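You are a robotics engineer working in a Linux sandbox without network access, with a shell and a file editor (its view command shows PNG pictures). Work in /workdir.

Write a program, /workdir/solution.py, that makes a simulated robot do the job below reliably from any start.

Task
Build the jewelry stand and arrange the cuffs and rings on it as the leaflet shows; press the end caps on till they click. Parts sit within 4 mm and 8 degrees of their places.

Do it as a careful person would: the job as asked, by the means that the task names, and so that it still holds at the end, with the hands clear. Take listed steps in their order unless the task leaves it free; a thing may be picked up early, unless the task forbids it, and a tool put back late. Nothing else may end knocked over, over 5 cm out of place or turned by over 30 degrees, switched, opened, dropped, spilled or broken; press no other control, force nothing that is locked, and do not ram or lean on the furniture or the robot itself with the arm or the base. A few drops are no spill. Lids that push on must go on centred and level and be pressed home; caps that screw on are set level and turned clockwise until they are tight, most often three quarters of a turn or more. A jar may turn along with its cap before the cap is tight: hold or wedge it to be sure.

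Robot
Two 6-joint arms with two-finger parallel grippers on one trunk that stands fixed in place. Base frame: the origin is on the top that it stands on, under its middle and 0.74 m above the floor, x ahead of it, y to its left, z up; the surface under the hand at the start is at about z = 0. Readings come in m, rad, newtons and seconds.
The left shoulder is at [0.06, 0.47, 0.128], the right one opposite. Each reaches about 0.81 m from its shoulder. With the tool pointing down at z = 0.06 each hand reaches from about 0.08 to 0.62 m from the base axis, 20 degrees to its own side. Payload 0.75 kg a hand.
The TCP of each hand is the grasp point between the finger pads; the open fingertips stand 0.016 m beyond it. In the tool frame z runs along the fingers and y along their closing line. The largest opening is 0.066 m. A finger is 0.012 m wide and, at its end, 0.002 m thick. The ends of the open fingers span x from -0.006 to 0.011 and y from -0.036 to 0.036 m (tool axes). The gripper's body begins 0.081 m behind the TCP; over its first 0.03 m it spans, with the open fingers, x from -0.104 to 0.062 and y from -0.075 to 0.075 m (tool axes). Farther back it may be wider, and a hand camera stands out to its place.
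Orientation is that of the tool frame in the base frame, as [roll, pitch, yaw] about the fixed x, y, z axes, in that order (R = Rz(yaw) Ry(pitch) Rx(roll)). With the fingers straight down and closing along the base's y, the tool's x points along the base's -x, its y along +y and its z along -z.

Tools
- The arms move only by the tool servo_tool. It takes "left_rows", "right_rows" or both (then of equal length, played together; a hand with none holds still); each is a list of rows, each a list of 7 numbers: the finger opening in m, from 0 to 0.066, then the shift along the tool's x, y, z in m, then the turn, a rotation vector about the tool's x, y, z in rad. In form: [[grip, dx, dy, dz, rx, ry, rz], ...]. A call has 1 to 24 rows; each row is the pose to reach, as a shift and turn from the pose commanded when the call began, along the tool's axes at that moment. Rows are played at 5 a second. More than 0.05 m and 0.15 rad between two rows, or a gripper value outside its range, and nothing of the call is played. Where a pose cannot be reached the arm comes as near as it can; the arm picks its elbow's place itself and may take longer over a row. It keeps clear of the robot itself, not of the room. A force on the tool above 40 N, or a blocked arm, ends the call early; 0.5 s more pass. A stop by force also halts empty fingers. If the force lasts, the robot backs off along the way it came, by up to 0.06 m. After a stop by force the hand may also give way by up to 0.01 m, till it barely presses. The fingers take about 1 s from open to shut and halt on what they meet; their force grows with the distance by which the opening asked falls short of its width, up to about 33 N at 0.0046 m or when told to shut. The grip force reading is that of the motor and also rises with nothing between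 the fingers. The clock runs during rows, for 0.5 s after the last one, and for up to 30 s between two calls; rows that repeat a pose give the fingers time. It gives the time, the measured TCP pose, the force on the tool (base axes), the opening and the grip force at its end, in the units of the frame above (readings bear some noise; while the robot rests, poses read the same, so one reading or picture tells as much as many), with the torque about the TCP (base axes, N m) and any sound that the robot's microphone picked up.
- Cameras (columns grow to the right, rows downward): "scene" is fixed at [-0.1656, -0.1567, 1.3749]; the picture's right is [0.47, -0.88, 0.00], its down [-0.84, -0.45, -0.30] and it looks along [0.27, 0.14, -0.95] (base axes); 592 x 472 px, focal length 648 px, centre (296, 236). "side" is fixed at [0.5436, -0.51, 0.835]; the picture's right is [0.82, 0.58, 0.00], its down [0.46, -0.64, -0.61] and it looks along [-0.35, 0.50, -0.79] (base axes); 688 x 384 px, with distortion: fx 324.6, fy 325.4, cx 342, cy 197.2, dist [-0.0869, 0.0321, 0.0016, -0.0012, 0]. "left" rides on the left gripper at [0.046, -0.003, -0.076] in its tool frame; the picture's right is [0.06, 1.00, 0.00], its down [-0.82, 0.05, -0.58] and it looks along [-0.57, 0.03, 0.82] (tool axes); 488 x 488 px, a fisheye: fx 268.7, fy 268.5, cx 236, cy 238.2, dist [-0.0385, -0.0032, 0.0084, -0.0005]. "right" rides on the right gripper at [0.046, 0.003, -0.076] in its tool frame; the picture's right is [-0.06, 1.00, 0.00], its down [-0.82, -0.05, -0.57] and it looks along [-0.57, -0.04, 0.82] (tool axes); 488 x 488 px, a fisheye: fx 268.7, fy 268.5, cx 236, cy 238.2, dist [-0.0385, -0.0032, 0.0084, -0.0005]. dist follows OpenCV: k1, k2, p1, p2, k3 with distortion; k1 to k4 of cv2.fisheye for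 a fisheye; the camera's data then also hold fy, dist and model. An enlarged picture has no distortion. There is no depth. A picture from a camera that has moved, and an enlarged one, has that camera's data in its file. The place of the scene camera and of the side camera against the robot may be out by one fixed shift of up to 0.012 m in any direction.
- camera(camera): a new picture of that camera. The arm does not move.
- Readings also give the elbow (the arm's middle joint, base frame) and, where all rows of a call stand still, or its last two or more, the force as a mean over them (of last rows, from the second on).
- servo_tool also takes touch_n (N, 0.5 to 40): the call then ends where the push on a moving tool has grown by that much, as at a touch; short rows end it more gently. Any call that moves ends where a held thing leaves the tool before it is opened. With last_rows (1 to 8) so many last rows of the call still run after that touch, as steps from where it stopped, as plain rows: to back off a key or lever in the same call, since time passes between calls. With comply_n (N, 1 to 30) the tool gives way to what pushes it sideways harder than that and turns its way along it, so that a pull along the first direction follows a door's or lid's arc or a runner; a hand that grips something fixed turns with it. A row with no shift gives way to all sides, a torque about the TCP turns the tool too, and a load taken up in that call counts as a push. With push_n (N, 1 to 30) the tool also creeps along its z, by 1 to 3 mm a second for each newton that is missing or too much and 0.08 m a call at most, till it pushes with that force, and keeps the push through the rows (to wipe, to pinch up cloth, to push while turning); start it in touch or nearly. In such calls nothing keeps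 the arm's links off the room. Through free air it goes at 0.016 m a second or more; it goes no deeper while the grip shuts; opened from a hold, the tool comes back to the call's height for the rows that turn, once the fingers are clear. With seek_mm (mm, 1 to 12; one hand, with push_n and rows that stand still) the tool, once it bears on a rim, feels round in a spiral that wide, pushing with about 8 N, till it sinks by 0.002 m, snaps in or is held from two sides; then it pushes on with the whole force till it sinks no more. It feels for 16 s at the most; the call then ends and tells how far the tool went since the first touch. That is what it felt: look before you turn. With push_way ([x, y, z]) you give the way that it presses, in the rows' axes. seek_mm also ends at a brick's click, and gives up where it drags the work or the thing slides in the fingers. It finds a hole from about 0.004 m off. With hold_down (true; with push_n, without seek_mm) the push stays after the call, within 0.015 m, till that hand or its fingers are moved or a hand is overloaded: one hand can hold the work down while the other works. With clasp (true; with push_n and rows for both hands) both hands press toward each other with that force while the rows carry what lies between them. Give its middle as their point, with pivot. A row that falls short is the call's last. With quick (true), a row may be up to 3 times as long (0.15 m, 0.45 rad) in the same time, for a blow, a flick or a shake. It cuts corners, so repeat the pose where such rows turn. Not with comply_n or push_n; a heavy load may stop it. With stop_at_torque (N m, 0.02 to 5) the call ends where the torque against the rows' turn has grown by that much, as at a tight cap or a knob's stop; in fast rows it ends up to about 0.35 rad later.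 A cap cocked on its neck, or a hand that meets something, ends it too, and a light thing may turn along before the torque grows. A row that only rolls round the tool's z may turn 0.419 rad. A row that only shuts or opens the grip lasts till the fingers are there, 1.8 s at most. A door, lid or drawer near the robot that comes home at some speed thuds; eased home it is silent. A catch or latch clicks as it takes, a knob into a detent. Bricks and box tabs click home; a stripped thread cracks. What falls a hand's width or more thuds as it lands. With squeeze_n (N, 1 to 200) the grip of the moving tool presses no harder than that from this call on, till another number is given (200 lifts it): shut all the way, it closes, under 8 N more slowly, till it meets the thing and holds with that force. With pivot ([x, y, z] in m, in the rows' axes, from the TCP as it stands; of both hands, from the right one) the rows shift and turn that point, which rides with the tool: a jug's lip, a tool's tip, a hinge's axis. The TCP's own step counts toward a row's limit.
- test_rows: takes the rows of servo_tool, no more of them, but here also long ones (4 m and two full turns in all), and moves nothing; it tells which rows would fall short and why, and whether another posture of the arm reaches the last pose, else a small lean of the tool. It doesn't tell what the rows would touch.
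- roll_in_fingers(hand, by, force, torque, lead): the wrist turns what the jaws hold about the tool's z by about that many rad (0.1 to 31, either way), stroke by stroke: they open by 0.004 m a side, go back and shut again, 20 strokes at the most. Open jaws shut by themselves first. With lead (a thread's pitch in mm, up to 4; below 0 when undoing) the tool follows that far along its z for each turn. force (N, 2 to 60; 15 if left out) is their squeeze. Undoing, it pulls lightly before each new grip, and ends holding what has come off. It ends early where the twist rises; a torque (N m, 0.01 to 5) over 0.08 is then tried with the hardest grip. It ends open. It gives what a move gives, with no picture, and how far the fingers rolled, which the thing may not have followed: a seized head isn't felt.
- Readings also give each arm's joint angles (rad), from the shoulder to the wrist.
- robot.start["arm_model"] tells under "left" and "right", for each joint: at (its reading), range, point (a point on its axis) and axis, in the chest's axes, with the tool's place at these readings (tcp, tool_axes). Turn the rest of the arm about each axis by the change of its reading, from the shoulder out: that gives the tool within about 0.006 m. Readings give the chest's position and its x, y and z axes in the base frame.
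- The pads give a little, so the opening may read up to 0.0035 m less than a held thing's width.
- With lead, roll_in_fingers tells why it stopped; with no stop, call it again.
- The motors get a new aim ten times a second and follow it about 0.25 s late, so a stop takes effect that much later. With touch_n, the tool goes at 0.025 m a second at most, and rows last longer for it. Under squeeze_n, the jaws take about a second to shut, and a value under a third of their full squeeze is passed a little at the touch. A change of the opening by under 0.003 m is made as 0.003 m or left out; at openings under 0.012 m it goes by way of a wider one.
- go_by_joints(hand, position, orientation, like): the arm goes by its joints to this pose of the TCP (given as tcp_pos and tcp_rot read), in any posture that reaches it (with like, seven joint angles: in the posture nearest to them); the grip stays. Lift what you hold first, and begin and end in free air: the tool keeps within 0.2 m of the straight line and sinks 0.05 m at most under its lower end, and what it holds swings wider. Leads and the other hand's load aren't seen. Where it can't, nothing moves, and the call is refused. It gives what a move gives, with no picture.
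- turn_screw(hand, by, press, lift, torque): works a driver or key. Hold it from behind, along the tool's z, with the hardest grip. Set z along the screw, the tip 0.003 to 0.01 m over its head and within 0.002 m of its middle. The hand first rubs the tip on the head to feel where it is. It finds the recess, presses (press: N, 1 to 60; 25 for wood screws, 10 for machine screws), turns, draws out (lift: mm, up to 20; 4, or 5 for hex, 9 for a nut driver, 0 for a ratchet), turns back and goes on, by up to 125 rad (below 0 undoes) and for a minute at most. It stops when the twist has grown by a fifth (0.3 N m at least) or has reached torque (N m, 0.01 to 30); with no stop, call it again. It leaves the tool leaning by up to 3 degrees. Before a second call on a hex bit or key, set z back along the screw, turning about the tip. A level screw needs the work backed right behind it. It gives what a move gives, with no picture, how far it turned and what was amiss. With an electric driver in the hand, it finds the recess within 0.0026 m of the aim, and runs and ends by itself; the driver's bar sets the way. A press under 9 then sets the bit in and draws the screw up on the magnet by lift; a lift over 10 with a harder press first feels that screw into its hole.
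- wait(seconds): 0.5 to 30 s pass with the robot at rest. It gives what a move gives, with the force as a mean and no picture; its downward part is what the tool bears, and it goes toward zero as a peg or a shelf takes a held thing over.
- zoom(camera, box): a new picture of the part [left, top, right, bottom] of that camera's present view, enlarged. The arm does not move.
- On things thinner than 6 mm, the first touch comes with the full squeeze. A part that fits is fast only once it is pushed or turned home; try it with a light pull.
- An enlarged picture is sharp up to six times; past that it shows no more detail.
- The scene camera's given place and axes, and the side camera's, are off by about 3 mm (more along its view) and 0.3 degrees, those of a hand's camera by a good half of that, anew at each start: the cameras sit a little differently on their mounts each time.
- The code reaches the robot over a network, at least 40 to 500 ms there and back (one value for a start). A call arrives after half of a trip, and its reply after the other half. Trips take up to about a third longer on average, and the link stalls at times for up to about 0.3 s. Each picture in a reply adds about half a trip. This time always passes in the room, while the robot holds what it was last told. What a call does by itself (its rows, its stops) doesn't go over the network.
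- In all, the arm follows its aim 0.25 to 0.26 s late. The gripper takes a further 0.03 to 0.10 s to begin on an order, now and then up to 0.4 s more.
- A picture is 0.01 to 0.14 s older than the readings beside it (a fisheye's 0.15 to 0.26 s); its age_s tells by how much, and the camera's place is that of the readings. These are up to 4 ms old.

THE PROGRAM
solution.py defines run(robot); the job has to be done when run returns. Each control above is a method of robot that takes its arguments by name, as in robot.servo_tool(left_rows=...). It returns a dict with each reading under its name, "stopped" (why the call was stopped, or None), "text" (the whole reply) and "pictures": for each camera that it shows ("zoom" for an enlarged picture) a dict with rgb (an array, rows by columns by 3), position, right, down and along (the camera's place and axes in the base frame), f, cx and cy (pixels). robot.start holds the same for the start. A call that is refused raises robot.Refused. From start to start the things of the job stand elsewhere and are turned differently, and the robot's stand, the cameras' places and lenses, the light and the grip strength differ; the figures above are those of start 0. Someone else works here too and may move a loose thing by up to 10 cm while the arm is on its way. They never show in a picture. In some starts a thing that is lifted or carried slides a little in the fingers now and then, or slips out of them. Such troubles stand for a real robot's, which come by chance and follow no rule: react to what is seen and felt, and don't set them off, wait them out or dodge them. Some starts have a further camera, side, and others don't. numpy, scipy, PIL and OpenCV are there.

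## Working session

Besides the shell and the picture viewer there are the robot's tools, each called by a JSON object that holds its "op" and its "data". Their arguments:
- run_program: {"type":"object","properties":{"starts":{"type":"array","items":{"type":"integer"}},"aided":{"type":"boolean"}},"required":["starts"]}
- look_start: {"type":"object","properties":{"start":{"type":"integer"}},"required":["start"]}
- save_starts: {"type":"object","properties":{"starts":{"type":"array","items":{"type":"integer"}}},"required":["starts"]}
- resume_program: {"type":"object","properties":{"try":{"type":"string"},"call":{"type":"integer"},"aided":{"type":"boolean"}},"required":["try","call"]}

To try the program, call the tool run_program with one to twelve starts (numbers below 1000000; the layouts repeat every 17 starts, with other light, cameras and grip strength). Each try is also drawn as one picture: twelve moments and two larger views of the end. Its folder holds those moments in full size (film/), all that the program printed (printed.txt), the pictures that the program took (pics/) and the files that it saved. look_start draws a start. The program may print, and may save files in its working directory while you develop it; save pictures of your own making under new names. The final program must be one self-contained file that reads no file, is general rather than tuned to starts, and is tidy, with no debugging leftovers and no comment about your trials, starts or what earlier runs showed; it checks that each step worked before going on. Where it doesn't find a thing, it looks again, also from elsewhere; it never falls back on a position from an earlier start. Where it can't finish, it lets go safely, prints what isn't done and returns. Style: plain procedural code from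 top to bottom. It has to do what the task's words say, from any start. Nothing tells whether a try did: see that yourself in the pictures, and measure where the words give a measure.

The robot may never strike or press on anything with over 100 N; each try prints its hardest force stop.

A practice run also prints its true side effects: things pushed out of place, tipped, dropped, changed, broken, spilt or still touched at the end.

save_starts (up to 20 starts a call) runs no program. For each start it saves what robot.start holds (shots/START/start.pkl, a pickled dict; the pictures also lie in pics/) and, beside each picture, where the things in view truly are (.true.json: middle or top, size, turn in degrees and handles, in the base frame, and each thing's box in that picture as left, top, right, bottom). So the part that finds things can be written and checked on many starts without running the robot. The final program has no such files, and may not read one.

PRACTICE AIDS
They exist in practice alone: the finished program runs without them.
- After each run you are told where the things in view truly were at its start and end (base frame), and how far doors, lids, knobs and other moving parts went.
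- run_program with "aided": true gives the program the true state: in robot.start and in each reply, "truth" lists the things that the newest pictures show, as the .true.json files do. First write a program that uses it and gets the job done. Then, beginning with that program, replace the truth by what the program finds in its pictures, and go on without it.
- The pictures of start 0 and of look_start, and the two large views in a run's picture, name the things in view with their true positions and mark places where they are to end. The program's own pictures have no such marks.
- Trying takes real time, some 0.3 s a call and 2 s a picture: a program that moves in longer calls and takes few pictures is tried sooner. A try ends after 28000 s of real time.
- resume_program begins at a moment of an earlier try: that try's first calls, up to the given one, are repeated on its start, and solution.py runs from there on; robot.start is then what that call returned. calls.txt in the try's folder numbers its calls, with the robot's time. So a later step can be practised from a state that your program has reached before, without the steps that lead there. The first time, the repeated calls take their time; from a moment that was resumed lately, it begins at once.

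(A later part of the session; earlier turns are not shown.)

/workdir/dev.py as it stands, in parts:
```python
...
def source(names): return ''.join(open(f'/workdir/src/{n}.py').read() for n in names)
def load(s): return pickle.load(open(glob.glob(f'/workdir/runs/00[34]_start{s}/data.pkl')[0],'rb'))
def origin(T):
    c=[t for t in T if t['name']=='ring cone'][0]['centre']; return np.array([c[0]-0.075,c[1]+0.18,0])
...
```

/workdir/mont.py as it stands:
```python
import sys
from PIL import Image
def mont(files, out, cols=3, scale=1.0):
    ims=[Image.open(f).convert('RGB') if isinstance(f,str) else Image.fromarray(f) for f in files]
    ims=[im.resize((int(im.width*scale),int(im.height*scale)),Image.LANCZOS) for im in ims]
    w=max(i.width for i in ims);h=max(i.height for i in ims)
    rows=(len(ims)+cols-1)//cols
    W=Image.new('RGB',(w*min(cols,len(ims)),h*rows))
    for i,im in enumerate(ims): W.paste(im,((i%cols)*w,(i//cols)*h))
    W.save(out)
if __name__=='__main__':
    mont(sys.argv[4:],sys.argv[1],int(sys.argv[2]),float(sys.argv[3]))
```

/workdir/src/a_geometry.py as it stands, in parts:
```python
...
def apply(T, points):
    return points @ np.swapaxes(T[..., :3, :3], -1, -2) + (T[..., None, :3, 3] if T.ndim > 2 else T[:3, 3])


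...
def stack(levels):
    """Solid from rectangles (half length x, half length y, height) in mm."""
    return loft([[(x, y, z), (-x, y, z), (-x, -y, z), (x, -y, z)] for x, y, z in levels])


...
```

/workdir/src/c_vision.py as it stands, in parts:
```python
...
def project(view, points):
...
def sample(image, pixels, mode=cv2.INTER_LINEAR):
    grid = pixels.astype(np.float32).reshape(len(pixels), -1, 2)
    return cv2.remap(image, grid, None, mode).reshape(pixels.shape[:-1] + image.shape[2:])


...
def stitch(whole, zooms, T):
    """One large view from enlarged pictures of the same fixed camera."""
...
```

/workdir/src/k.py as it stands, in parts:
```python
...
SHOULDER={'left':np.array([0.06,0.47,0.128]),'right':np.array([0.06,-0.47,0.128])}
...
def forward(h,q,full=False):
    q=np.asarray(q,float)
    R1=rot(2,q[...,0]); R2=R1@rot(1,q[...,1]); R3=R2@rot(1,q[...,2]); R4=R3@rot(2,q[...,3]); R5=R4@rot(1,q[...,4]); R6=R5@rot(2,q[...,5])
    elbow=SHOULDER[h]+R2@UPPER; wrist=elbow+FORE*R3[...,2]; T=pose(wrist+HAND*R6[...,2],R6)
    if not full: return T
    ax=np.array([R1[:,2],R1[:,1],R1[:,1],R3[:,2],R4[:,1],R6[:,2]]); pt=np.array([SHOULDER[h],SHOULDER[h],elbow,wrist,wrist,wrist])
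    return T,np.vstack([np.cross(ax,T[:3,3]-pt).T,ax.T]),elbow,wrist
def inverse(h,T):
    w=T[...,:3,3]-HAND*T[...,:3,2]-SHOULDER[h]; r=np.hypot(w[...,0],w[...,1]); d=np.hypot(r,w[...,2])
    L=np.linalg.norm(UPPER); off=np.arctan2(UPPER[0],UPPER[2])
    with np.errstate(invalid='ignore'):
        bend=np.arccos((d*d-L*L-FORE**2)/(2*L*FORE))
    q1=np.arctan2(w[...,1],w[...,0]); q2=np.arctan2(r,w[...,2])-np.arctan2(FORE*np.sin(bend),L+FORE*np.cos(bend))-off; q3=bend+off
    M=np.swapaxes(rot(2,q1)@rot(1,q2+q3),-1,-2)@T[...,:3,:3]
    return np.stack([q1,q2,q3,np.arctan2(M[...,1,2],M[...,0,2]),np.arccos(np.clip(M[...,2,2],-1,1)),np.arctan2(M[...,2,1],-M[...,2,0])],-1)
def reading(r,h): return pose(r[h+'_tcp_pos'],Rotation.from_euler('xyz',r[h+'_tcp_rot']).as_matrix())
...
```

```bash
cd /workdir; cat src/k.py; echo ------; cat dev.py; echo ------; cat ts.py; echo -----; cat src/e2.py
```

```text
import numpy as np, pickle, time
from scipy.spatial.transform import Rotation
SHOULDER={'left':np.array([0.06,0.47,0.128]),'right':np.array([0.06,-0.47,0.128])}
UPPER=np.array([0.05955,0,0.3]); FORE=0.3; HAND=0.1997
def rot(axis,a):
    a=np.asarray(a,float); R=np.zeros(a.shape+(3,3)); i,j=(axis+1)%3,(axis+2)%3
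    R[...,axis,axis]=1; R[...,i,i]=R[...,j,j]=np.cos(a); R[...,j,i]=np.sin(a); R[...,i,j]=-np.sin(a)
    return R
def pose(p=(0,0,0),R=np.eye(3)):
    p,R=np.asarray(p,float),np.asarray(R,float)
    T=np.zeros(np.broadcast_shapes(p.shape[:-1],R.shape[:-2])+(4,4)); T[...,:3,:3]=R; T[...,:3,3]=p; T[...,3,3]=1
    return T
inv=np.linalg.inv
def forward(h,q,full=False):
    q=np.asarray(q,float)
    R1=rot(2,q[...,0]); R2=R1@rot(1,q[...,1]); R3=R2@rot(1,q[...,2]); R4=R3@rot(2,q[...,3]); R5=R4@rot(1,q[...,4]); R6=R5@rot(2,q[...,5])
    elbow=SHOULDER[h]+R2@UPPER; wrist=elbow+FORE*R3[...,2]; T=pose(wrist+HAND*R6[...,2],R6)
    if not full: return T
    ax=np.array([R1[:,2],R1[:,1],R1[:,1],R3[:,2],R4[:,1],R6[:,2]]); pt=np.array([SHOULDER[h],SHOULDER[h],elbow,wrist,wrist,wrist])
    return T,np.vstack([np.cross(ax,T[:3,3]-pt).T,ax.T]),elbow,wrist
def inverse(h,T):
    w=T[...,:3,3]-HAND*T[...,:3,2]-SHOULDER[h]; r=np.hypot(w[...,0],w[...,1]); d=np.hypot(r,w[...,2])
    L=np.linalg.norm(UPPER); off=np.arctan2(UPPER[0],UPPER[2])
    with np.errstate(invalid='ignore'):
        bend=np.arccos((d*d-L*L-FORE**2)/(2*L*FORE))
    q1=np.arctan2(w[...,1],w[...,0]); q2=np.arctan2(r,w[...,2])-np.arctan2(FORE*np.sin(bend),L+FORE*np.cos(bend))-off; q3=bend+off
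    M=np.swapaxes(rot(2,q1)@rot(1,q2+q3),-1,-2)@T[...,:3,:3]
    return np.stack([q1,q2,q3,np.arctan2(M[...,1,2],M[...,0,2]),np.arccos(np.clip(M[...,2,2],-1,1)),np.arctan2(M[...,2,1],-M[...,2,0])],-1)
def reading(r,h): return pose(r[h+'_tcp_pos'],Rotation.from_euler('xyz',r[h+'_tcp_rot']).as_matrix())
def row(T0,T,g):
    D=inv(T0)@T
    return [float(g),*D[:3,3].tolist(),*Rotation.from_matrix(D[:3,:3]).as_rotvec().tolist()]
DOWN=np.diag([-1.,1,-1])
------
import pickle,glob,sys,time,json
import numpy as np, cv2
np.set_printoptions(precision=2,suppress=True,linewidth=200)
from mont import mont
def source(names): return ''.join(open(f'/workdir/src/{n}.py').read() for n in names)
def load(s): return pickle.load(open(glob.glob(f'/workdir/runs/00[34]_start{s}/data.pkl')[0],'rb'))
def origin(T):
    c=[t for t in T if t['name']=='ring cone'][0]['centre']; return np.array([c[0]-0.075,c[1]+0.18,0])
def crop(project,v,centre,half,sets,size=320,gamma=0.8):
    u=project(v,centre); k=size/2/half
    M=np.array([[k,0,size/2-u[0]*k],[0,k,size/2-u[1]*k]])
    im=cv2.warpAffine(v['rgb'].astype(np.uint8),M,(size,size),flags=cv2.INTER_CUBIC); im=(255*(im/255.)**gamma).astype(np.uint8)
    for P,col in sets:
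        if len(P):
            for w in (project(v,P)-u)*k+size/2:
                if np.all(np.abs(w)<5000): cv2.circle(im,tuple(np.rint(w*16).astype(int).tolist()),10,col,-1,cv2.LINE_AA,4)
    return im
------
from dev import *
exec(source(['a_geometry','b_world','c_vision']))
cams=pickle.load(open('ba.pkl','rb'))[1]
def in_work_area(p):
    b=p[...,:2]+O[:2]
    return (b[...,0]>-0.06)&(p[...,0]<np.where(np.abs(p[...,1])<0.22,0.122,0.2))&(np.abs(b[...,1])<0.58)&(norm(b,axis=-1)>0.055)&(norm(np.abs(b-[0.06,0])-[0,0.47],axis=-1)>0.115)
ims=[]; allp={}
for s in map(int,sys.argv[1:]):
    d=load(s); O=origin(d['truth']); t0=time.time()
    v=stitch(d['scene'],[t for t in d['tiles'] if t],cams[s])
    parts=[dict(KINDS[k],name=n,kind=k,colour=c,pose=None) for n,k,c in PARTS]
    search(v,parts,[])
    line=[]
    for p in parts:
        f=p
        if p['pose'] is None: line.append(p['name']+' NONE'); continue
        T=f['pose']; c=apply(T,np.array([0,0,0.004*(p['kind']=='cuff')]))
        cand=[t for t in d['truth'] if p['kind'] in t['name'].replace('earring','').replace('ring cone','cone') and (p['kind'] not in('cuff','ring') or p['colour'] in t['name'])]
        t=min(cand,key=lambda t:norm(np.array(t['centre'])-O-c)); e=(c-np.array(t['centre'])+O)*1e3
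        tilt=np.degrees(np.arccos(np.clip(T[2,2],-1,1)))
        bad=norm(e)>2.5 or (p['kind']!='bar' and min(abs(tilt-t['tilt']),abs(180-tilt-t['tilt'])+99*(p['kind']!='ring'))>5) or f['merit']<0.35
        if bad:
            line.append('\n    %s m%.2f e%s tilt %.0f/%d'%(p['name'],f['merit'],e.round(1),tilt,t['tilt']))
            ims.append(crop(project,v,T[:3,3],max(30,p['shape']['radius']*1.3/pixel_size(v,T[:3,3])),[(outline(p['shape'],T,v['T'][:3,3])[0],(0,255,0))],240))
    print(s,'%.0fs'%(time.time()-t0),'lvl %.0f'%v['level'],' '.join('%.2f'%p['merit'] for p in parts if 'merit' in p),*line,flush=True)
    allp[s]=[(p['name'],p['pose']) for p in parts]
if ims: mont(ims[:24],'v/m%s.png'%sys.argv[1],6)
pickle.dump(allp,open('found.pkl','wb'))
-----
log=[]
def run(robot):
    try: main(robot)
    finally: pickle.dump(dict(log=log,start=robot.start),open('data.pkl','wb'))
def main(robot):
    cmd={}
    def rec(h,tag,r):
        log.append((h,tag,cmd[h].copy(),{k:v for k,v in r.items() if k not in('pictures',)})); return r
    def joints(h,T):
        r=robot.go_by_joints(hand=h,position=T[:3,3].tolist(),orientation=Rotation.from_matrix(T[:3,:3]).as_euler('xyz').tolist())
        cmd[h]=T; rec(h,'joints',r)
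    def rows(h,Ts,tag,**k):
        r=robot.servo_tool(**{h+'_rows':[row(cmd[h],T,0.066) for T in Ts]},**k); cmd[h]=Ts[-1]
        return rec(h,tag,r)
    joints('left',pose([0.28,0.47,0.33],DOWN))
    h='right'; T=pose([0.38,-0.05,0.15],DOWN); joints(h,T)
    for i in range(8): rows(h,[T],'zero')
    for i in range(4): rows(h,[T]*5,'zero5')
    for i in range(24): rows(h,[pose([0,0.001,0])@cmd[h]],'y')
    for i in range(24): rows(h,[pose([0,0,0.001])@cmd[h]],'z')
    for i in range(6):
        rows(h,[pose([0,0,z])@T for z in (0.02,0.04,0.04,0.03,0.02,0.01,0.005,0.002,0,0)],'rep')
    for i in range(3): rec(h,'w',robot.wait(seconds=3))
    for i in range(6):
        rows(h,[pose([0,0,z])@T for z in (0.02,0.04)],'up')
        rows(h,[pose([0,0,z])@T for z in (0.03,0.02,0.01,0)],'touch',touch_n=30)
```

View /workdir/start0/pics/000_scene.png

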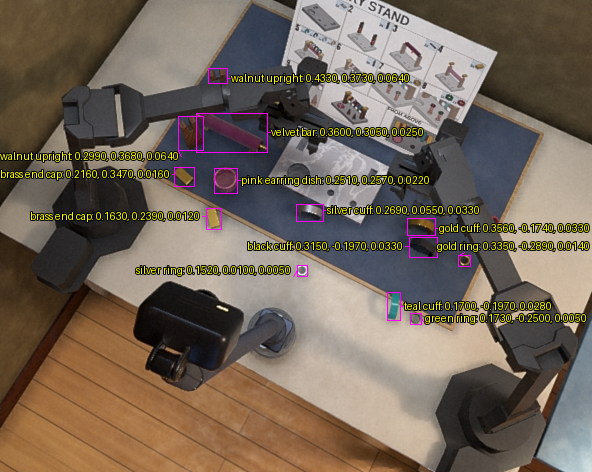

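View /workdir/start0/pics/000_right.png

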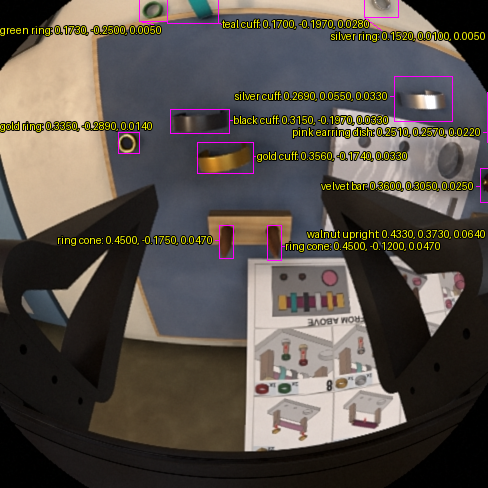

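```bash
cd /workdir; ls v | head -100; ls runs/003_start0 runs/005_start0 runs/005_start0/pics | head -80; cat cal1.py | head -120; python3 - <<'E'
import json
for t in json.load(open('/workdir/shots/0/pics/000_scene.true.json')) if False else []: print(t)
E
ls shots/0 shots/0/pics
```

```text
a.txt
b.txt
leaf.png
m.png
m0.png
m2.png
m9.png
scenes0.png
scenes1.png
scenes2.png
sh_bar.png
sh_cap.png
sh_cone.png
sh_cuff.png
sh_dish.png
sh_ring.png
sh_upright.png
truth.txt
runs/003_start0:
calls.txt
data.pkl
film
film.png
pics
printed.txt
solution.py

runs/005_start0:
cal.pkl
calls.txt
data.pkl
film
film.png
pics
printed.txt
solution.py

runs/005_start0/pics:
000_left.json
000_left.png
000_right.json
000_right.png
000_scene.json
000_scene.png
000_side.json
000_side.png
008_left.json
008_left.png
009_zoom.json
009_zoom.png
011_left.json
011_left.png
014_left.json
014_left.png
016_left.json
016_left.png
018_left.json
018_left.png
020_zoom.json
020_zoom.png
022_left.json
022_left.png
024_left.json
024_left.png
027_left.json
027_left.png
029_left.json
029_left.png
030_zoom.json
030_zoom.png
033_left.json
033_left.png
035_left.json
035_left.png
038_left.json
038_left.png
040_left.json
040_left.png
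041_zoom.json
041_zoom.png
044_left.json
044_left.png
046_left.json
046_left.png
048_left.json
048_left.png
051_left.json
051_left.png
052_zoom.json
052_zoom.png
055_left.json
055_left.png
057_left.json
057_left.png
059_left.json
059_left.png
062_left.json
062_left.png
from kin0 import *
import pickle
from scipy.optimize import least_squares
np.set_printoptions(precision=1,suppress=True,linewidth=200)
def gtorque(A,q):
    T,J,ax,pt=fk(A,q,True)
    wr=pt[4]; ms=[(0.8,(pt[1]+pt[2])/2,2),(0.7,(pt[2]+wr)/2,3),(0.8,wr+T[:3,:3]@[-0.01,0,0.08],6)]
    t=np.zeros(6)
    for m,c,n in ms: t[:n]+=(np.cross(c-pt[:n],[0,0,-9.81*m])*ax[:n]).sum(1)
    return t
for run in ['005_start0','005_start4','005_start8']:
    st=pickle.load(open(f'runs/{run}/data.pkl','rb'))['start']
    C=pickle.load(open(f'runs/{run}/cal.pkl','rb'))
    for h in('left','right'):
        A=arm(st,h); S=[c for c in C if c['h']==h and c['good']>0.65 and (c['tag']=='view' )]
        for c in S: c['qq']=ik(A,c['T'],c['q']); c['g']=gtorque(A,c['qq'])
        for mode in (0,1,2):
            def res(x):
                r=[]
                for c in S:
                    q=c['qq']+x[:6]+(mode>=1)*x[12:18]*c['g']
                    T=fk(A,q)@mk(x[6:9],Rot.from_rotvec(x[9:12]).as_matrix())
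                    if mode==2: T=mk(x[18:21],Rot.from_rotvec(x[21:24]).as_matrix())@T
                    r.append(diff(c['Tt'],T)/[.0005,.0005,.0005,.002,.002,.002])
                return np.r_[np.concatenate(r),x/np.array([.1]*6+[.002]*3+[.004]*3+[.03]*6+[.005]*3+[.005]*3)]
            o=least_squares(res,np.zeros(24),loss='soft_l1'); r=res(o.x)[:-24].reshape(-1,6)*[.5,.5,.5,2,2,2]
            print(run,h,mode,len(S),'off',o.x[:6]*1e3,'cam',o.x[6:12]*1e3,'comp',o.x[12:18]*1e3,'base',o.x[18:]*1e3 if mode==2 else '','med',np.median(np.abs(r),0)*1.48)
        if run=='005_start4' and h=='left':
            for c,x in zip(S,r): print('     ',c['zoom'],x,(c['q']*57.3).round(),c['g'])
shots/0:
pics
start.pkl

shots/0/pics:
000_left.json
000_left.png
000_left.true.json
000_right.json
000_right.png
000_right.true.json
000_scene.json
000_scene.png
000_scene.true.json
000_side.json
000_side.png
000_side.true.json
```

View /workdir/v/leaf.png

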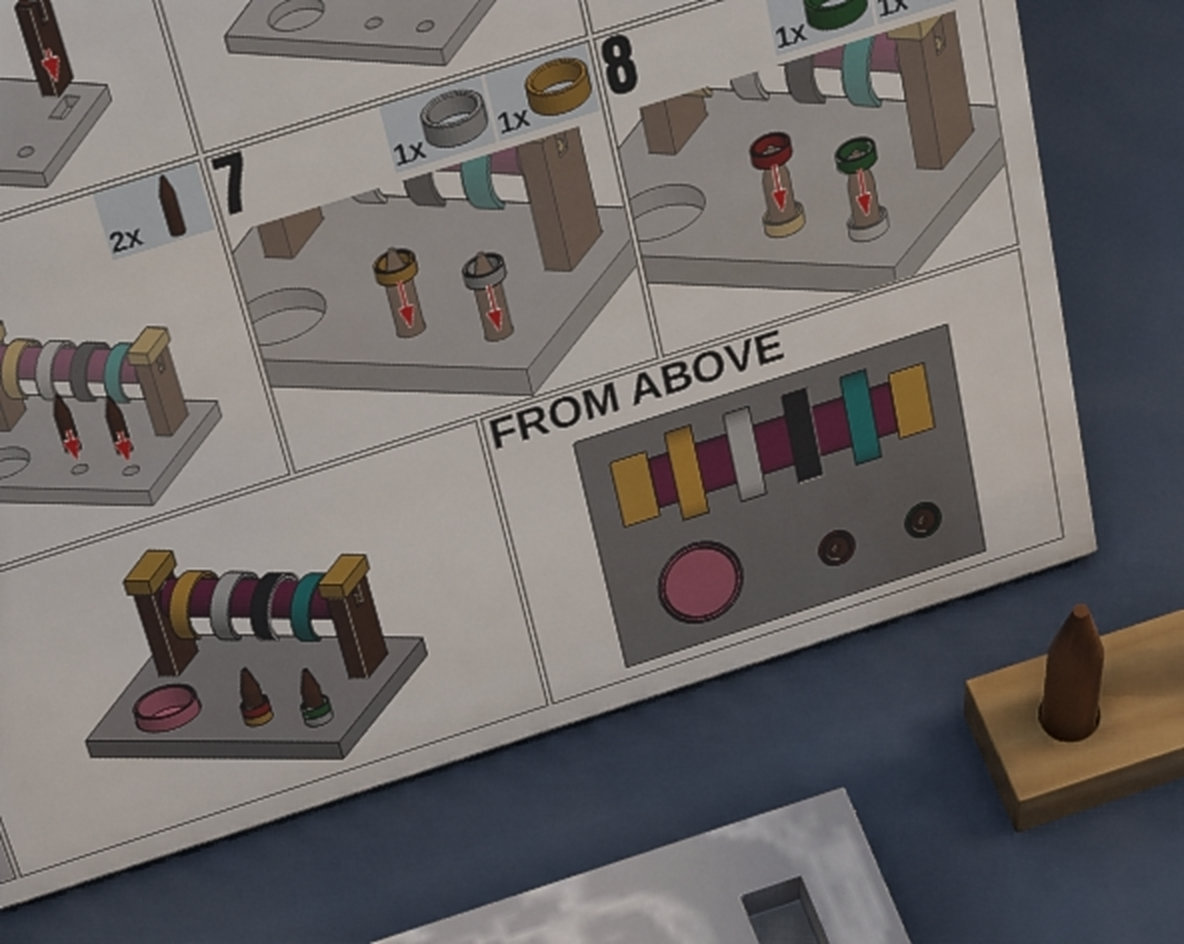

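```bash
cd /workdir; cat runs/005_start0/solution.py | head -120; python3 - <<'E'
import json
for t in json.load(open('/workdir/shots/0/pics/000_side.true.json')): print(t)
E
```

```text
import numpy as np, pickle, time, os
from scipy.spatial.transform import Rotation as Rot

def mk(p,R):
    T=np.eye(4);T[:3,:3]=R;T[:3,3]=p;return T
def pose(r,h):
    return mk(r[h+'_tcp_pos'], Rot.from_euler('xyz',r[h+'_tcp_rot']).as_matrix())
DOWN=np.diag([-1.,1,-1])
def run(robot):
    log=[]
    cmd={h:pose(robot.start,h) for h in ('left','right')}
    def rec(h,r,tag,pics=None):
        log.append(dict(h=h,tag=tag,cmd=cmd[h].copy(),r={k:v for k,v in r.items() if k not in('pictures','truth')},pics=pics))
    def move(h,T,tag,n=None,hold=0,grip=0.066):
        D=np.linalg.inv(cmd[h])@T
        rv=Rot.from_matrix(D[:3,:3]).as_rotvec()
        n=n or int(max(1,np.ceil(np.linalg.norm(D[:3,3])/0.03),np.ceil(np.linalg.norm(rv)/0.14)))
        if n>22:
            move(h,cmd[h]@mk(D[:3,3]/2,Rot.from_rotvec(rv/2).as_matrix()),'mid'); return move(h,T,tag)
        rows=[[grip,*(D[:3,3]*i/n),*(rv*i/n)] for i in range(1,n+1)]
        rows+=[rows[-1]]*hold
        r=robot.servo_tool(**{h+'_rows':rows})
        cmd[h]=T.copy()
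        if r['stopped']: print(tag,r['stopped'])
        rec(h,r,tag)
        return r
    def joints(h,T):
        r=robot.go_by_joints(hand=h,position=list(T[:3,3]),orientation=list(Rot.from_matrix(T[:3,:3]).as_euler('xyz')))
        cmd[h]=T.copy(); rec(h,r,'joints'); return r
    cone=[t for t in robot.start['truth'] if t['name']=='ring cone'][0]['centre']
    C=np.array([cone[0]-0.08,cone[1]+0.175,0.025])
    park={h:mk([0.28,0.47*s,0.33],DOWN) for h,s in (('left',1),('right',-1))}
    for h in cmd:
        move(h,park[h],'park')
        r=joints(h,park[h])
    rng=np.random.default_rng(1)
    for h,s in (('left',1),('right',-1)):
        for k in range(22):
            yaw=-s*0.6+np.interp(k,[0,21],[-2.0,2.0])
            tilt=rng.uniform(-0.45,0.45,2)*(k%3>0)
            R=Rot.from_rotvec([tilt[0],tilt[1]*0.7,0]).as_matrix()@Rot.from_rotvec([0,0,yaw]).as_matrix()@DOWN
            p=C+[rng.uniform(-0.07,0.0),rng.uniform(-0.05,0.05),rng.uniform(0.13,0.2)]
            p[:2]-= (R@np.array([-0.04,0,0.1]))[:2]
            p[0]=min(p[0],C[0]+0.02)
            r=move(h,mk(p,R),'view',hold=2)
            log[-1]['pics']=[robot.camera(camera=h)['pictures'][h]]
            if k%4==0: log[-1]['pics'].append(robot.zoom(camera=h,box=[116,60,356,300])['pictures']['zoom'])
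        T0=mk(C+[-0.02,0,0.13],DOWN)
        move(h,T0,'home',hold=2)
        for ax in range(3):
            for v in list(range(1,9))+list(range(7,-9,-1))+list(range(-7,1)):
                T=T0.copy(); T[ax,3]+=v*0.0015
                move(h,T,'step%d'%ax)
                if v in (8,-8,0,4,-4): log[-1]['pics']=[robot.camera(camera=h)['pictures'][h]]
        for k in range(3):
            rec(h,robot.wait(seconds=1.0),'wait')
        move(h,mk(T0[:3,3]+[-0.05,0,0.1],DOWN),'up')
        move(h,park[h],'park')
    pickle.dump(dict(log=log,start=robot.start),open('data.pkl','wb'))
time_s
things
```

```bash
cd /workdir; export OMP_NUM_THREADS=1 OPENBLAS_NUM_THREADS=1; cat > lf.py <<'E'
from dev import *
exec(source(['a_geometry','b_world','c_vision']))
cams=pickle.load(open('ba.pkl','rb'))[1]
ims=[]
for s in range(17):
    d=load(s); O=origin(d['truth'])
    v=stitch(d['scene'],[t for t in d['tiles'] if t],cams[s])
    yy,zz=np.meshgrid(np.linspace(0.0,-0.21,380),np.linspace(-0.06,-0.175,200))
    P=apply(LEAFLET,np.stack([np.full_like(yy,-0.01),yy,zz],-1).reshape(-1,3)).reshape(200,380,3)
    im=np.clip(sample(v['rgb'],project(v,P)),0,255).astype(np.uint8)
    ims.append(im)
mont(ims,'v/m.png',4)
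E
python3 lf.py; cat v/truth.txt | head -60
```

```text
== 0 ['scene', 'right', 'left', 'side'] [-0.1656 -0.1567  1.3749] 648.4 (472, 592, 3) 268.7 (488, 488, 3) [0.3303, 0.1261, 0.2248] [0.3212, -0.1445, 0.2249] [0.06, 0.47, -0.048] [-0.0001, -0.0001, 0.1281]
    walnut upright [0.299, 0.368, 0.064] [0.016, 0.036, 0.11] 59.0 0 [0.009, 0.119] 
    walnut upright [0.433, 0.373, 0.064] [0.016, 0.036, 0.11] 38.0 0 [0.009, 0.119] 
    velvet bar [0.36, 0.305, 0.025] [0.186, 0.032, 0.032] -90.0 0 [0.009, 0.041] 
    gold cuff [0.356, -0.174, 0.033] [0.016, 0.055, 0.047] -170.0 0 [0.009, 0.056] 
    silver cuff [0.269, 0.055, 0.033] [0.016, 0.055, 0.047] -164.0 0 [0.009, 0.056] 
    black cuff [0.315, -0.197, 0.033] [0.016, 0.055, 0.047] 0.0 0 [0.009, 0.056] 
    teal cuff [0.17, -0.197, 0.028] [0.016, 0.055, 0.047] 108.0 13 [-0.002, 0.057] 
    ring cone [0.45, -0.12, 0.047] [0.015, 0.015, 0.066] -90.0 0 [0.014, 0.08] 
    ring cone [0.45, -0.175, 0.047] [0.015, 0.015, 0.066] -90.0 0 [0.014, 0.08] 
    gold ring [0.335, -0.289, 0.014] [0.022, 0.021, 0.009] -168.0 0 [0.009, 0.018] 
    red ring [0.446, -0.309, 0.014] [0.022, 0.021, 0.009] -136.0 0 [0.009, 0.018] 
    silver ring [0.152, 0.01, 0.005] [0.022, 0.021, 0.009] 13.0 0 [0.0, 0.009] 
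    green ring [0.173, -0.25, 0.005] [0.022, 0.021, 0.009] -41.0 0 [0.0, 0.009] 
    pink earring dish [0.251, 0.257, 0.022] [0.05, 0.05, 0.026] -106.0 0 [0.009, 0.035] 
    brass end cap [0.163, 0.239, 0.012] [0.022, 0.042, 0.014] 133.0 12 [0.0, 0.023] 
    brass end cap [0.216, 0.347, 0.016] [0.022, 0.042, 0.014] 165.0 0 [0.009, 0.023] 
== 1 ['scene', 'right', 'left', 'side'] [-0.1798 -0.088   1.4052] 648.4 (472, 592, 3) 268.7 (488, 488, 3) [0.3471, 0.0632, 0.2474] [0.2821, -0.2143, 0.2979] [0.06, 0.47, -0.048] [-0.0002, -0.0, 0.128]
    walnut upright [0.349, 0.213, 0.064] [0.016, 0.036, 0.11] -122.0 0 [0.009, 0.119] 
    walnut upright [0.28, 0.272, 0.027] [0.016, 0.036, 0.11] 10.0 90 [0.009, 0.045] 
    velvet bar [0.346, 0.354, 0.025] [0.186, 0.032, 0.032] 159.0 23 [0.004, 0.046] 
    gold cuff [0.318, -0.344, 0.033] [0.016, 0.055, 0.047] 30.0 0 [0.009, 0.056] 
    silver cuff [0.177, -0.214, 0.033] [0.016, 0.055, 0.047] 162.0 0 [0.009, 0.056] 
    black cuff [0.135, -0.065, 0.028] [0.016, 0.055, 0.047] -109.0 13 [-0.002, 0.057] 
    teal cuff [0.134, -0.003, 0.028] [0.016, 0.055, 0.047] 106.0 13 [-0.002, 0.057] 
    ring cone [0.4, -0.17, 0.047] [0.015, 0.015, 0.066] -90.0 0 [0.014, 0.08] 
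    ring cone [0.4, -0.225, 0.047] [0.015, 0.015, 0.066] -90.0 0 [0.014, 0.08] 
    gold ring [0.02, -0.205, 0.005] [0.022, 0.021, 0.009] -98.0 0 [0.0, 0.009] 
    red ring [0.248, -0.162, 0.014] [0.022, 0.021, 0.009] 28.0 0 [0.009, 0.018] 
    silver ring [0.082, 0.099, 0.005] [0.022, 0.021, 0.009] 54.0 0 [0.0, 0.009] 
    green ring [0.17, -0.368, 0.014] [0.022, 0.021, 0.009] -62.0 0 [0.009, 0.018] 
    pink earring dish [0.103, -0.154, 0.013] [0.05, 0.05, 0.026] 128.0 0 [0.0, 0.026] 
    brass end cap [0.146, 0.262, 0.016] [0.022, 0.042, 0.014] 21.0 0 [0.009, 0.023] 
    brass end cap [0.174, 0.333, 0.016] [0.022, 0.042, 0.014] 68.0 0 [0.009, 0.023] 
== 2 ['scene', 'right', 'left', 'side'] [0.0464 0.0601 1.1074] 525.3 (472, 592, 3) 268.7 (488, 488, 3) [0.2874, 0.0187, 0.2239] [0.3067, -0.2853, 0.3211] [0.06, 0.47, -0.048] [0.0, 0.0, 0.1281]
    walnut upright [0.275, 0.137, 0.064] [0.016, 0.036, 0.11] -175.0 0 [0.009, 0.119] 
    walnut upright [0.13, 0.296, 0.018] [0.016, 0.036, 0.11] 81.0 90 [0.0, 0.036] 
    velvet bar [0.385, 0.366, 0.025] [0.186, 0.032, 0.032] 155.0 11 [0.006, 0.044] 
    gold cuff [0.309, -0.203, 0.033] [0.016, 0.055, 0.047] -24.0 0 [0.009, 0.056] 
    silver cuff [0.156, 0.04, 0.024] [0.016, 0.055, 0.047] -154.0 0 [0.0, 0.047] 
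    black cuff [0.461, -0.285, 0.033] [0.016, 0.055, 0.047] -171.0 0 [0.009, 0.056] 
    teal cuff [0.204, -0.237, 0.033] [0.016, 0.055, 0.047] -178.0 0 [0.009, 0.056] 
    ring cone [0.45, -0.17, 0.047] [0.015, 0.015, 0.066] -90.0 0 [0.014, 0.08] 
    ring cone [0.45, -0.225, 0.047] [0.015, 0.015, 0.066] -90.0 0 [0.014, 0.08] 
    gold ring [0.175, -0.395, 0.005] [0.022, 0.021, 0.009] 69.0 0 [0.0, 0.009] 
    red ring [0.099, -0.194, 0.005] [0.022, 0.021, 0.009] -3.0 0 [0.0, 0.009] 
    silver ring [0.172, -0.072, 0.005] [0.022, 0.021, 0.009] 14.0 0 [0.0, 0.009] 
    green ring [0.417, -0.222, 0.014] [0.022, 0.021, 0.009] -85.0 0 [0.009, 0.018] 
    pink earring dish [0.254, -0.081, 0.022] [0.05, 0.05, 0.026] 86.0 0 [0.009, 0.035] 
    brass end cap [0.375, 0.16, 0.016] [0.022, 0.042, 0.014] 3.0 0 [0.009, 0.023] 
    brass end cap [0.254, 0.335, 0.016] [0.022, 0.042, 0.014] -17.0 0 [0.009, 0.023] 
== 3 ['scene', 'right', 'left', 'side'] [-0.0646  0.1469  1.0177] 456.5 (472, 592, 3) 268.7 (488, 488, 3) [0.3295, 0.1267, 0.2246] [0.3271, -0.1296, 0.2246] [0.06, 0.47, -0.048] [0.0001, 0.0001, 0.128]
    walnut upright [0.442, 0.389, 0.064] [0.016, 0.036, 0.11] -38.0 0 [0.009, 0.119] 
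    walnut upright [0.112, 0.279, 0.008] [0.016, 0.036, 0.11] 19.0 90 [0.0, 0.016] 
    velvet bar [0.36, 0.305, 0.025] [0.186, 0.032, 0.032] -90.0 0 [0.009, 0.041] 
    gold cuff [0.221, -0.003, 0.033] [0.016, 0.055, 0.047] -130.0 0 [0.009, 0.056] 
    silver cuff [0.415, -0.216, 0.033] [0.016, 0.055, 0.047] -2.0 0 [0.009, 0.056] 
    black cuff [0.277, -0.117, 0.033] [0.016, 0.055, 0.047] -26.0 0 [0.009, 0.056] 
    teal cuff [0.29, -0.263, 0.033] [0.016, 0.055, 0.047] -90.0 0 [0.009, 0.056] 
    ring cone [0.45, -0.12, 0.047] [0.015, 0.015, 0.066] -90.0 0 [0.014, 0.08] 
```

View /workdir/v/m.png

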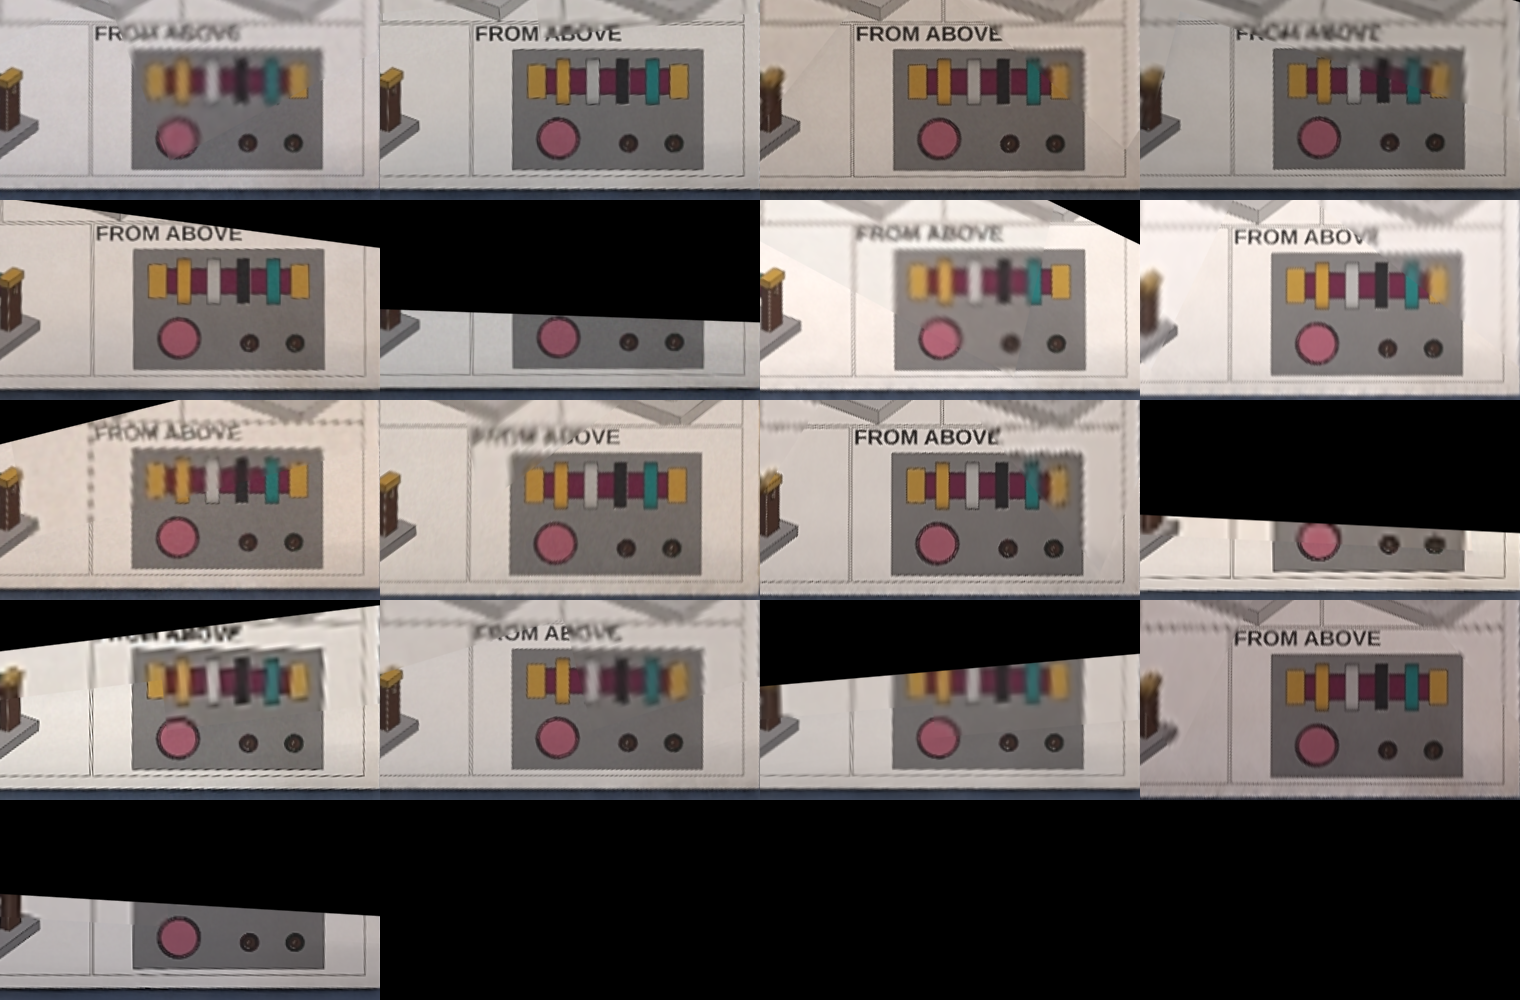

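```bash
cd /workdir; cat src/e1.py; cat fg.py | head -70
```

```text
def proj(c,P):
    d=np.asarray(P)-c['position']; z=d@c['along']
    return np.stack([c['f']*(d@c['right'])/z+c['cx'],c['f']*(d@c['down'])/z+c['cy']],-1)
log=[];pics=[]
def run(robot):
    try: main(robot)
    finally: pickle.dump(dict(log=log,pics=pics,start=robot.start),open('data.pkl','wb'))
def main(robot):
    cmd={}; rng=np.random.default_rng(1)
    c=robot.start['pictures']['scene']
    def zoom(P,half):
        u=proj(c,P); dist=(np.array(P)-c['position'])@c['along']
        hw=half*c['f']/dist; hh=hw*472/592
        u[0]=np.clip(u[0],hw+.01,592-hw-.01); u[1]=np.clip(u[1],hh+.01,472-hh-.01)
        return robot.zoom(camera='scene',box=[float(b) for b in [u[0]-hw,u[1]-hh,u[0]+hw,u[1]+hh]])['pictures']['zoom']
    def rec(h,tag,r):
        log.append((h,tag,cmd[h].copy(),{k:v for k,v in r.items() if k not in('text','pictures')})); return r
    def joints(h,T):
        r=robot.go_by_joints(hand=h,position=T[:3,3].tolist(),orientation=Rotation.from_matrix(T[:3,:3]).as_euler('xyz').tolist())
        cmd[h]=inverse(h,T); rec(h,'joints',r)
    def rows(h,Q,tag,g=0.066):
        for i in range(0,len(Q),20):
            T0=forward(h,cmd[h]); r=robot.servo_tool(**{h+'_rows':[row(T0,forward(h,q),g) for q in Q[i:i+20]]}); cmd[h]=np.array(Q[i:i+20][-1])
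        return rec(h,tag,r)
    def go(h,q,tag,g=0.066):
        n=int(np.ceil(np.abs(q-cmd[h]).sum()/0.07))+1
        return rows(h,np.linspace(cmd[h],q,n+1)[1:],tag,g)
    joints('left',pose([0.28,0.47,0.33],DOWN)); joints('right',pose([0.28,-0.47,0.33],DOWN))
    for h,s in (('right',-1),('left',1)):
        for p,R in (([0.3,0.35*s,0.2],DOWN),([0.38,0.06*s,0.2],DOWN@rot(0,0.0)),([0.38,-0.1*s,0.2],rot(0,-s*0.7)@DOWN@rot(2,1.57*0))):
            q=inverse(h,pose(p,R)); go(h,q,'go'); rec(h,'w',robot.wait(seconds=1))
            for sg in ([1,1,1,1,1,1],[1,-1,1,-1,1,-1]):
              sg=np.array(sg)
              for a in (0.03,-0.03):
                rows(h,np.linspace(cmd[h],q+sg*a,4)[1:],'step')
                for t in (0.5,0.5,2): rec(h,'w',robot.wait(seconds=t))
            for a in np.arange(-0.026,0.012,0.004):
                rows(h,[q+sg*a],'ramp')
        go(h,inverse(h,pose([0.28,0.47*s,0.33],DOWN)),'go')
    h='right'
    for a6 in (0,1.57,-1.57,3.0):
        q=np.array([1.0,-0.3,1.5,0,0.4,a6]); go(h,q,'go'); T=forward(h,q)
        for g in (0.066,0.0):
            rows(h,[q]*3,'g',g); r=robot.wait(seconds=1)
            pics.append((r,zoom(T[:3,3]-0.04*T[:3,2],0.09),zoom(T[:3,3]-0.16*T[:3,2],0.22)))
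    pickle.dump(dict(log=log,pics=pics,start=robot.start),open('data.pkl','wb'))
from dev import *
exec(source(['a_geometry','c_vision']))
par=dict(xa=9.5,xb=0.5,z=13,y=-0.4,t=1.7,xh=-19,yh=6,xo=17.9,yo=25)
def model(p,o):
    g=type('P',(),p); L=[]
    for s in (1,-1):
        f=lambda x,y,z:np.array((x,s*(o*500+y),z))
        seg=lambda a,b,u,w:[a+(b-a)*u,a+(b-a)*w]
        L+=[seg(f(g.xb,g.y,g.z),f(g.xh,g.yh,-48),0.03,0.8),seg(f(g.xb,g.y,g.z),f(g.xa,g.y,g.z),0.15,0.85),seg(f(g.xa,g.t,g.z),f(g.xo,g.yo,-35),0.03,0.6)]
    P=np.concatenate([np.linspace(a,b,n) for (a,b),n in zip(L,[20,8,14]*2)])*MM; D=np.concatenate([np.tile(unit(b-a),(n,1)) for (a,b),n in zip(L,[20,8,14]*2)])
    up=np.tile(Z,(len(P),1)); return dict(points=P,along=D,left=up,right=up,sharp=np.ones(len(P),bool))
rd=lambda r,h:pose(r[h+'_tcp_pos'],Rotation.from_euler('xyz',r[h+'_tcp_rot']).as_matrix())
G=[]
for s in range(17):
    st=pickle.load(open(f'shots/{s}/start.pkl','rb'))
    for h in ('left','right'):
        p=st['pictures'][h]; G.append([(make_view(p,inv(rd(st,h))@camera_pose(p)),st[h+'_opening'])])
d=pickle.load(open('runs/006_start1/data.pkl','rb'))
for l in d['log'][:5]: G[3].append((make_view(l['pics'][0],G[3][0][0]['T']),l['r']['right_opening']))
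def up(m,v):
    e=unit(v['T'][:3,3]-m['points']); return {**m,'left':e,'right':e}
prior=spread(1.7,0.25); keys=list(par); Ts=[np.eye(4)]*len(G)
for it in range(8):
    H=np.eye(len(keys))*0.05;b=np.zeros(len(keys));W=[]
    for i,g in enumerate(G):
        if it<3: Ts[i]=fit([g[0][0]],up(model(par,g[0][1]),g[0][0]),np.eye(4),prior,reaches=(16,8,4))[0]
        T=Ts[i]; rows=[]
        for v,o in g:
            m=model(par,o); P=apply(T,m['points']); con,sl=edge_profiles(v,P,m['along'],10); of,w=nearest_edges(con,np.zeros(len(P)),[3,3,2,2,1.5,1,1,1][it])
            rows.append(np.c_[of,w,sl,np.cross(P-T[:3,3],sl),np.stack([dot((model({**par,q:par[q]+.01},o)['points']-m['points'])/.01,sl) for q in keys],1)])
        R=np.concatenate(rows); o,w,J,Jp=R[:,0],R[:,1],R[:,2:8],R[:,8:]
        A=inv(J.T@(J*w[:,None])+inv(prior)); B=Jp.T@(J*w[:,None]); gg=J.T@(w*o)+inv(prior)@step_to(T,np.eye(4))
        H+=Jp.T@(Jp*w[:,None])-B@A@B.T; b+=Jp.T@(w*o)-B@A@gg; Ts[i]=moved(T,A@gg); W.append(w.mean())
    for q,dx in zip(keys,np.linalg.solve(H,b)): par[q]+=dx
print({q:round(float(x),2) for q,x in par.items()},np.sqrt(np.diag(inv(H))),np.array(W))
S=np.array([step_to(np.eye(4),T) for T in Ts])*1e3; print(S.mean(0),S.std(0)); print(S[3]); print(np.mean([g[0][0]['T'][:3,3] for g in G[1::2]],0)*1e3,np.std([g[0][0]['T'][:3,3] for g in G[1::2]],0)*1e3)
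mont([crop(project,g[0][0],np.array([0,0,-0.012]),130,[(apply(T,model(par,g[0][1])['points']),(0,255,0))],500) for g,T in zip(G[::6],Ts[::6])],'v/m2.png',3)
```

```bash
cd /workdir; export OMP_NUM_THREADS=1 OPENBLAS_NUM_THREADS=1; cat > lag.py <<'E'
from dev import *
exec(source(['k']))
def weight(h,q):
    T,J,el,wr=forward(h,q,True); rad=np.array([np.cos(q[0]),np.sin(q[0]),0]); ax5=J[3:,4]
    c=wr+T[:3,:3]@[-0.01,0,0.08]
    t2=0.8*(el-SHOULDER[h])@rad/2+0.7*((el+wr)/2-SHOULDER[h])@rad+0.8*(c-SHOULDER[h])@rad
    t3=0.7*(wr-el)@rad/2+0.8*(c-el)@rad
    t5=0.8*np.cross(c-wr,[0,0,-1])@ax5; t4=0.8*np.cross(c-wr,[0,0,-1])@J[3:,3]
    return 9.81*np.array([0,t2,t3,t4,t5,0])
for run in ['005_start0','005_start4','005_start8','008_start1','008_start3']:
    L=pickle.load(open(f'runs/{run}/data.pkl','rb'))['log']
    if isinstance(L[0],dict): L=[(l['h'],l['tag'],inverse(l['h'],l['cmd']),l['r']) for l in L]
    for h in ('left','right'):
        S=[l for l in L if l[0]==h]; D=[]
        for a,b in zip(S[:-1],S[1:]):
            if b[1] in('w','wait','joints') : continue
            qa,qb=inverse(h,reading(a[3],h)),inverse(h,reading(b[3],h))
            if np.isnan(qa+qb+b[2]).any(): continue
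            D.append((b[2]-qb,qb-qa,weight(h,qb),b[1]))
        lag,dq,w=[np.array([d[i] for d in D]) for i in range(3)]
        out=[]
        for j in range(6):
            for sg in (1,-1):
                m=(dq[:,j]*sg>0.0025)&(np.abs(lag[:,j])<0.06)
                A=np.c_[np.ones(m.sum()),w[m,j]] if j in(1,2,4) else np.ones((m.sum(),1))
                c=np.linalg.lstsq(A,lag[m,j]*1e3,rcond=None)[0]; sd=(lag[m,j]*1e3-A@c).std()
                out.append('%s(%.1f)'%(c.round(1),sd))
            out.append('|')
        print(run[-6:],h[0],*out)
print(w.min(0),w.max(0))
E
python3 lag.py
```

```text
start0 l [7.3](10.9) [3.4](5.5) | [8.4 4.4](16.9) [4.5 1.8](19.3) | [ 21.1 -12.5](14.9) [-681.3  199.7](2.3) | [-30.5](19.6) [-27.8](19.2) | [ 27.3 263.4](12.2) [  7.8 196.8](10.0) | [-25.7](13.0) [-26.9](11.9) |
start0 r [0.](nan) [0.](nan) | [0. 0.](nan) [0. 0.](nan) | [0. 0.](nan) [0. 0.](nan) | [0.](nan) [0.](nan) | [0. 0.](nan) [0. 0.](nan) | [0.](nan) [0.](nan) |
start4 l [-19.8](9.8) [-19.2](10.9) | [ 9.1 -1.9](3.0) [238.2 -36.2](21.0) | [1548.6 -459.4](24.7) [-92.7  20.3](3.6) | [-28.](22.2) [-24.9](21.6) | [ -11.6 -196.9](1.1) [ 8.7 54.9](26.5) | [7.7](0.0) [-6.1](3.4) |
start4 r [0.](nan) [0.](nan) | [0. 0.](nan) [ -9.4 -20. ](0.0) | [0. 0.](nan) [0. 0.](nan) | [0.](nan) [0.](nan) | [0. 0.](nan) [0. 0.](nan) | [0.](nan) [43.2](0.0) |
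start8 l [0.](nan) [-1.2](0.0) | [-0.2 -1.5](0.0) [-0.3 -1.9](0.0) | [0. 0.](nan) [-0.9 -2.8](0.0) | [-2.4](0.0) [0.](nan) | [0. 0.](nan) [-4.5  0.1](0.0) | [6.8](0.0) [0.](nan) |
start8 r [0.](nan) [0.](nan) | [0. 0.](nan) [0. 0.](nan) | [0. 0.](nan) [0. 0.](nan) | [0.](nan) [0.](nan) | [0. 0.](nan) [0. 0.](nan) | [37.8](10.6) [32.2](20.8) |
start1 l [2.3](2.7) [-4.5](2.4) | [-1.5 -0.7](4.6) [-6.7 -3.3](5.9) | [ 63.  -20.8](8.5) [-110.3   26.6](9.4) | [3.7](1.4) [-1.2](3.3) | [ 2.5 -6. ](3.5) [  4.7 -36.4](5.8) | [2.6](4.1) [-5.4](4.0) |
start1 r [5.8](2.6) [-5.8](2.1) | [ 2.6 -1.2](4.1) [-7.7 -3.1](4.1) | [147.  -44.4](5.3) [ 0.5 -5.1](7.7) | [0.6](8.0) [1.4](4.5) | [  2.3 -12.3](5.0) [-0.1 -5.5](6.0) | [8.](7.9) [-2.2](4.6) |
start3 l [5.4](1.7) [-5.9](2.7) | [ 1.8 -0.9](4.8) [-4.2 -3.5](4.6) | [ 94.8 -31. ](8.9) [ 31.6 -13.9](6.1) | [3.](2.6) [-1.](1.8) | [1.5 1.6](4.9) [ 1.3 -5.9](7.2) | [3.1](3.8) [-4.2](2.6) |
start3 r [5.](1.4) [-4.5](2.5) | [ 3.  -1.1](4.7) [-7.9 -1.9](4.9) | [108.  -34.2](9.3) [-95.6  19.4](10.6) | [0.7](9.0) [0.8](2.4) | [  4.8 -14.4](5.0) [  3.9 -10. ](5.8) | [6.1](8.8) [-0.5](4.6) |
[ 0.    2.18  3.27 -0.19 -0.02  0.  ] [0.   8.47 3.81 0.08 0.63 0.  ]
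numpy/_core/_methods.py:222: RuntimeWarning: Degrees of freedom <= 0 for slice
  ret = _var(a, axis=axis, dtype=dtype, out=out, ddof=ddof,
numpy/_core/_methods.py:180: RuntimeWarning: invalid value encountered in divide
  arrmean = um.true_divide(arrmean, div, out=arrmean,
numpy/_core/_methods.py:214: RuntimeWarning: invalid value encountered in scalar divide
  ret = ret.dtype.type(ret / rcount)
```

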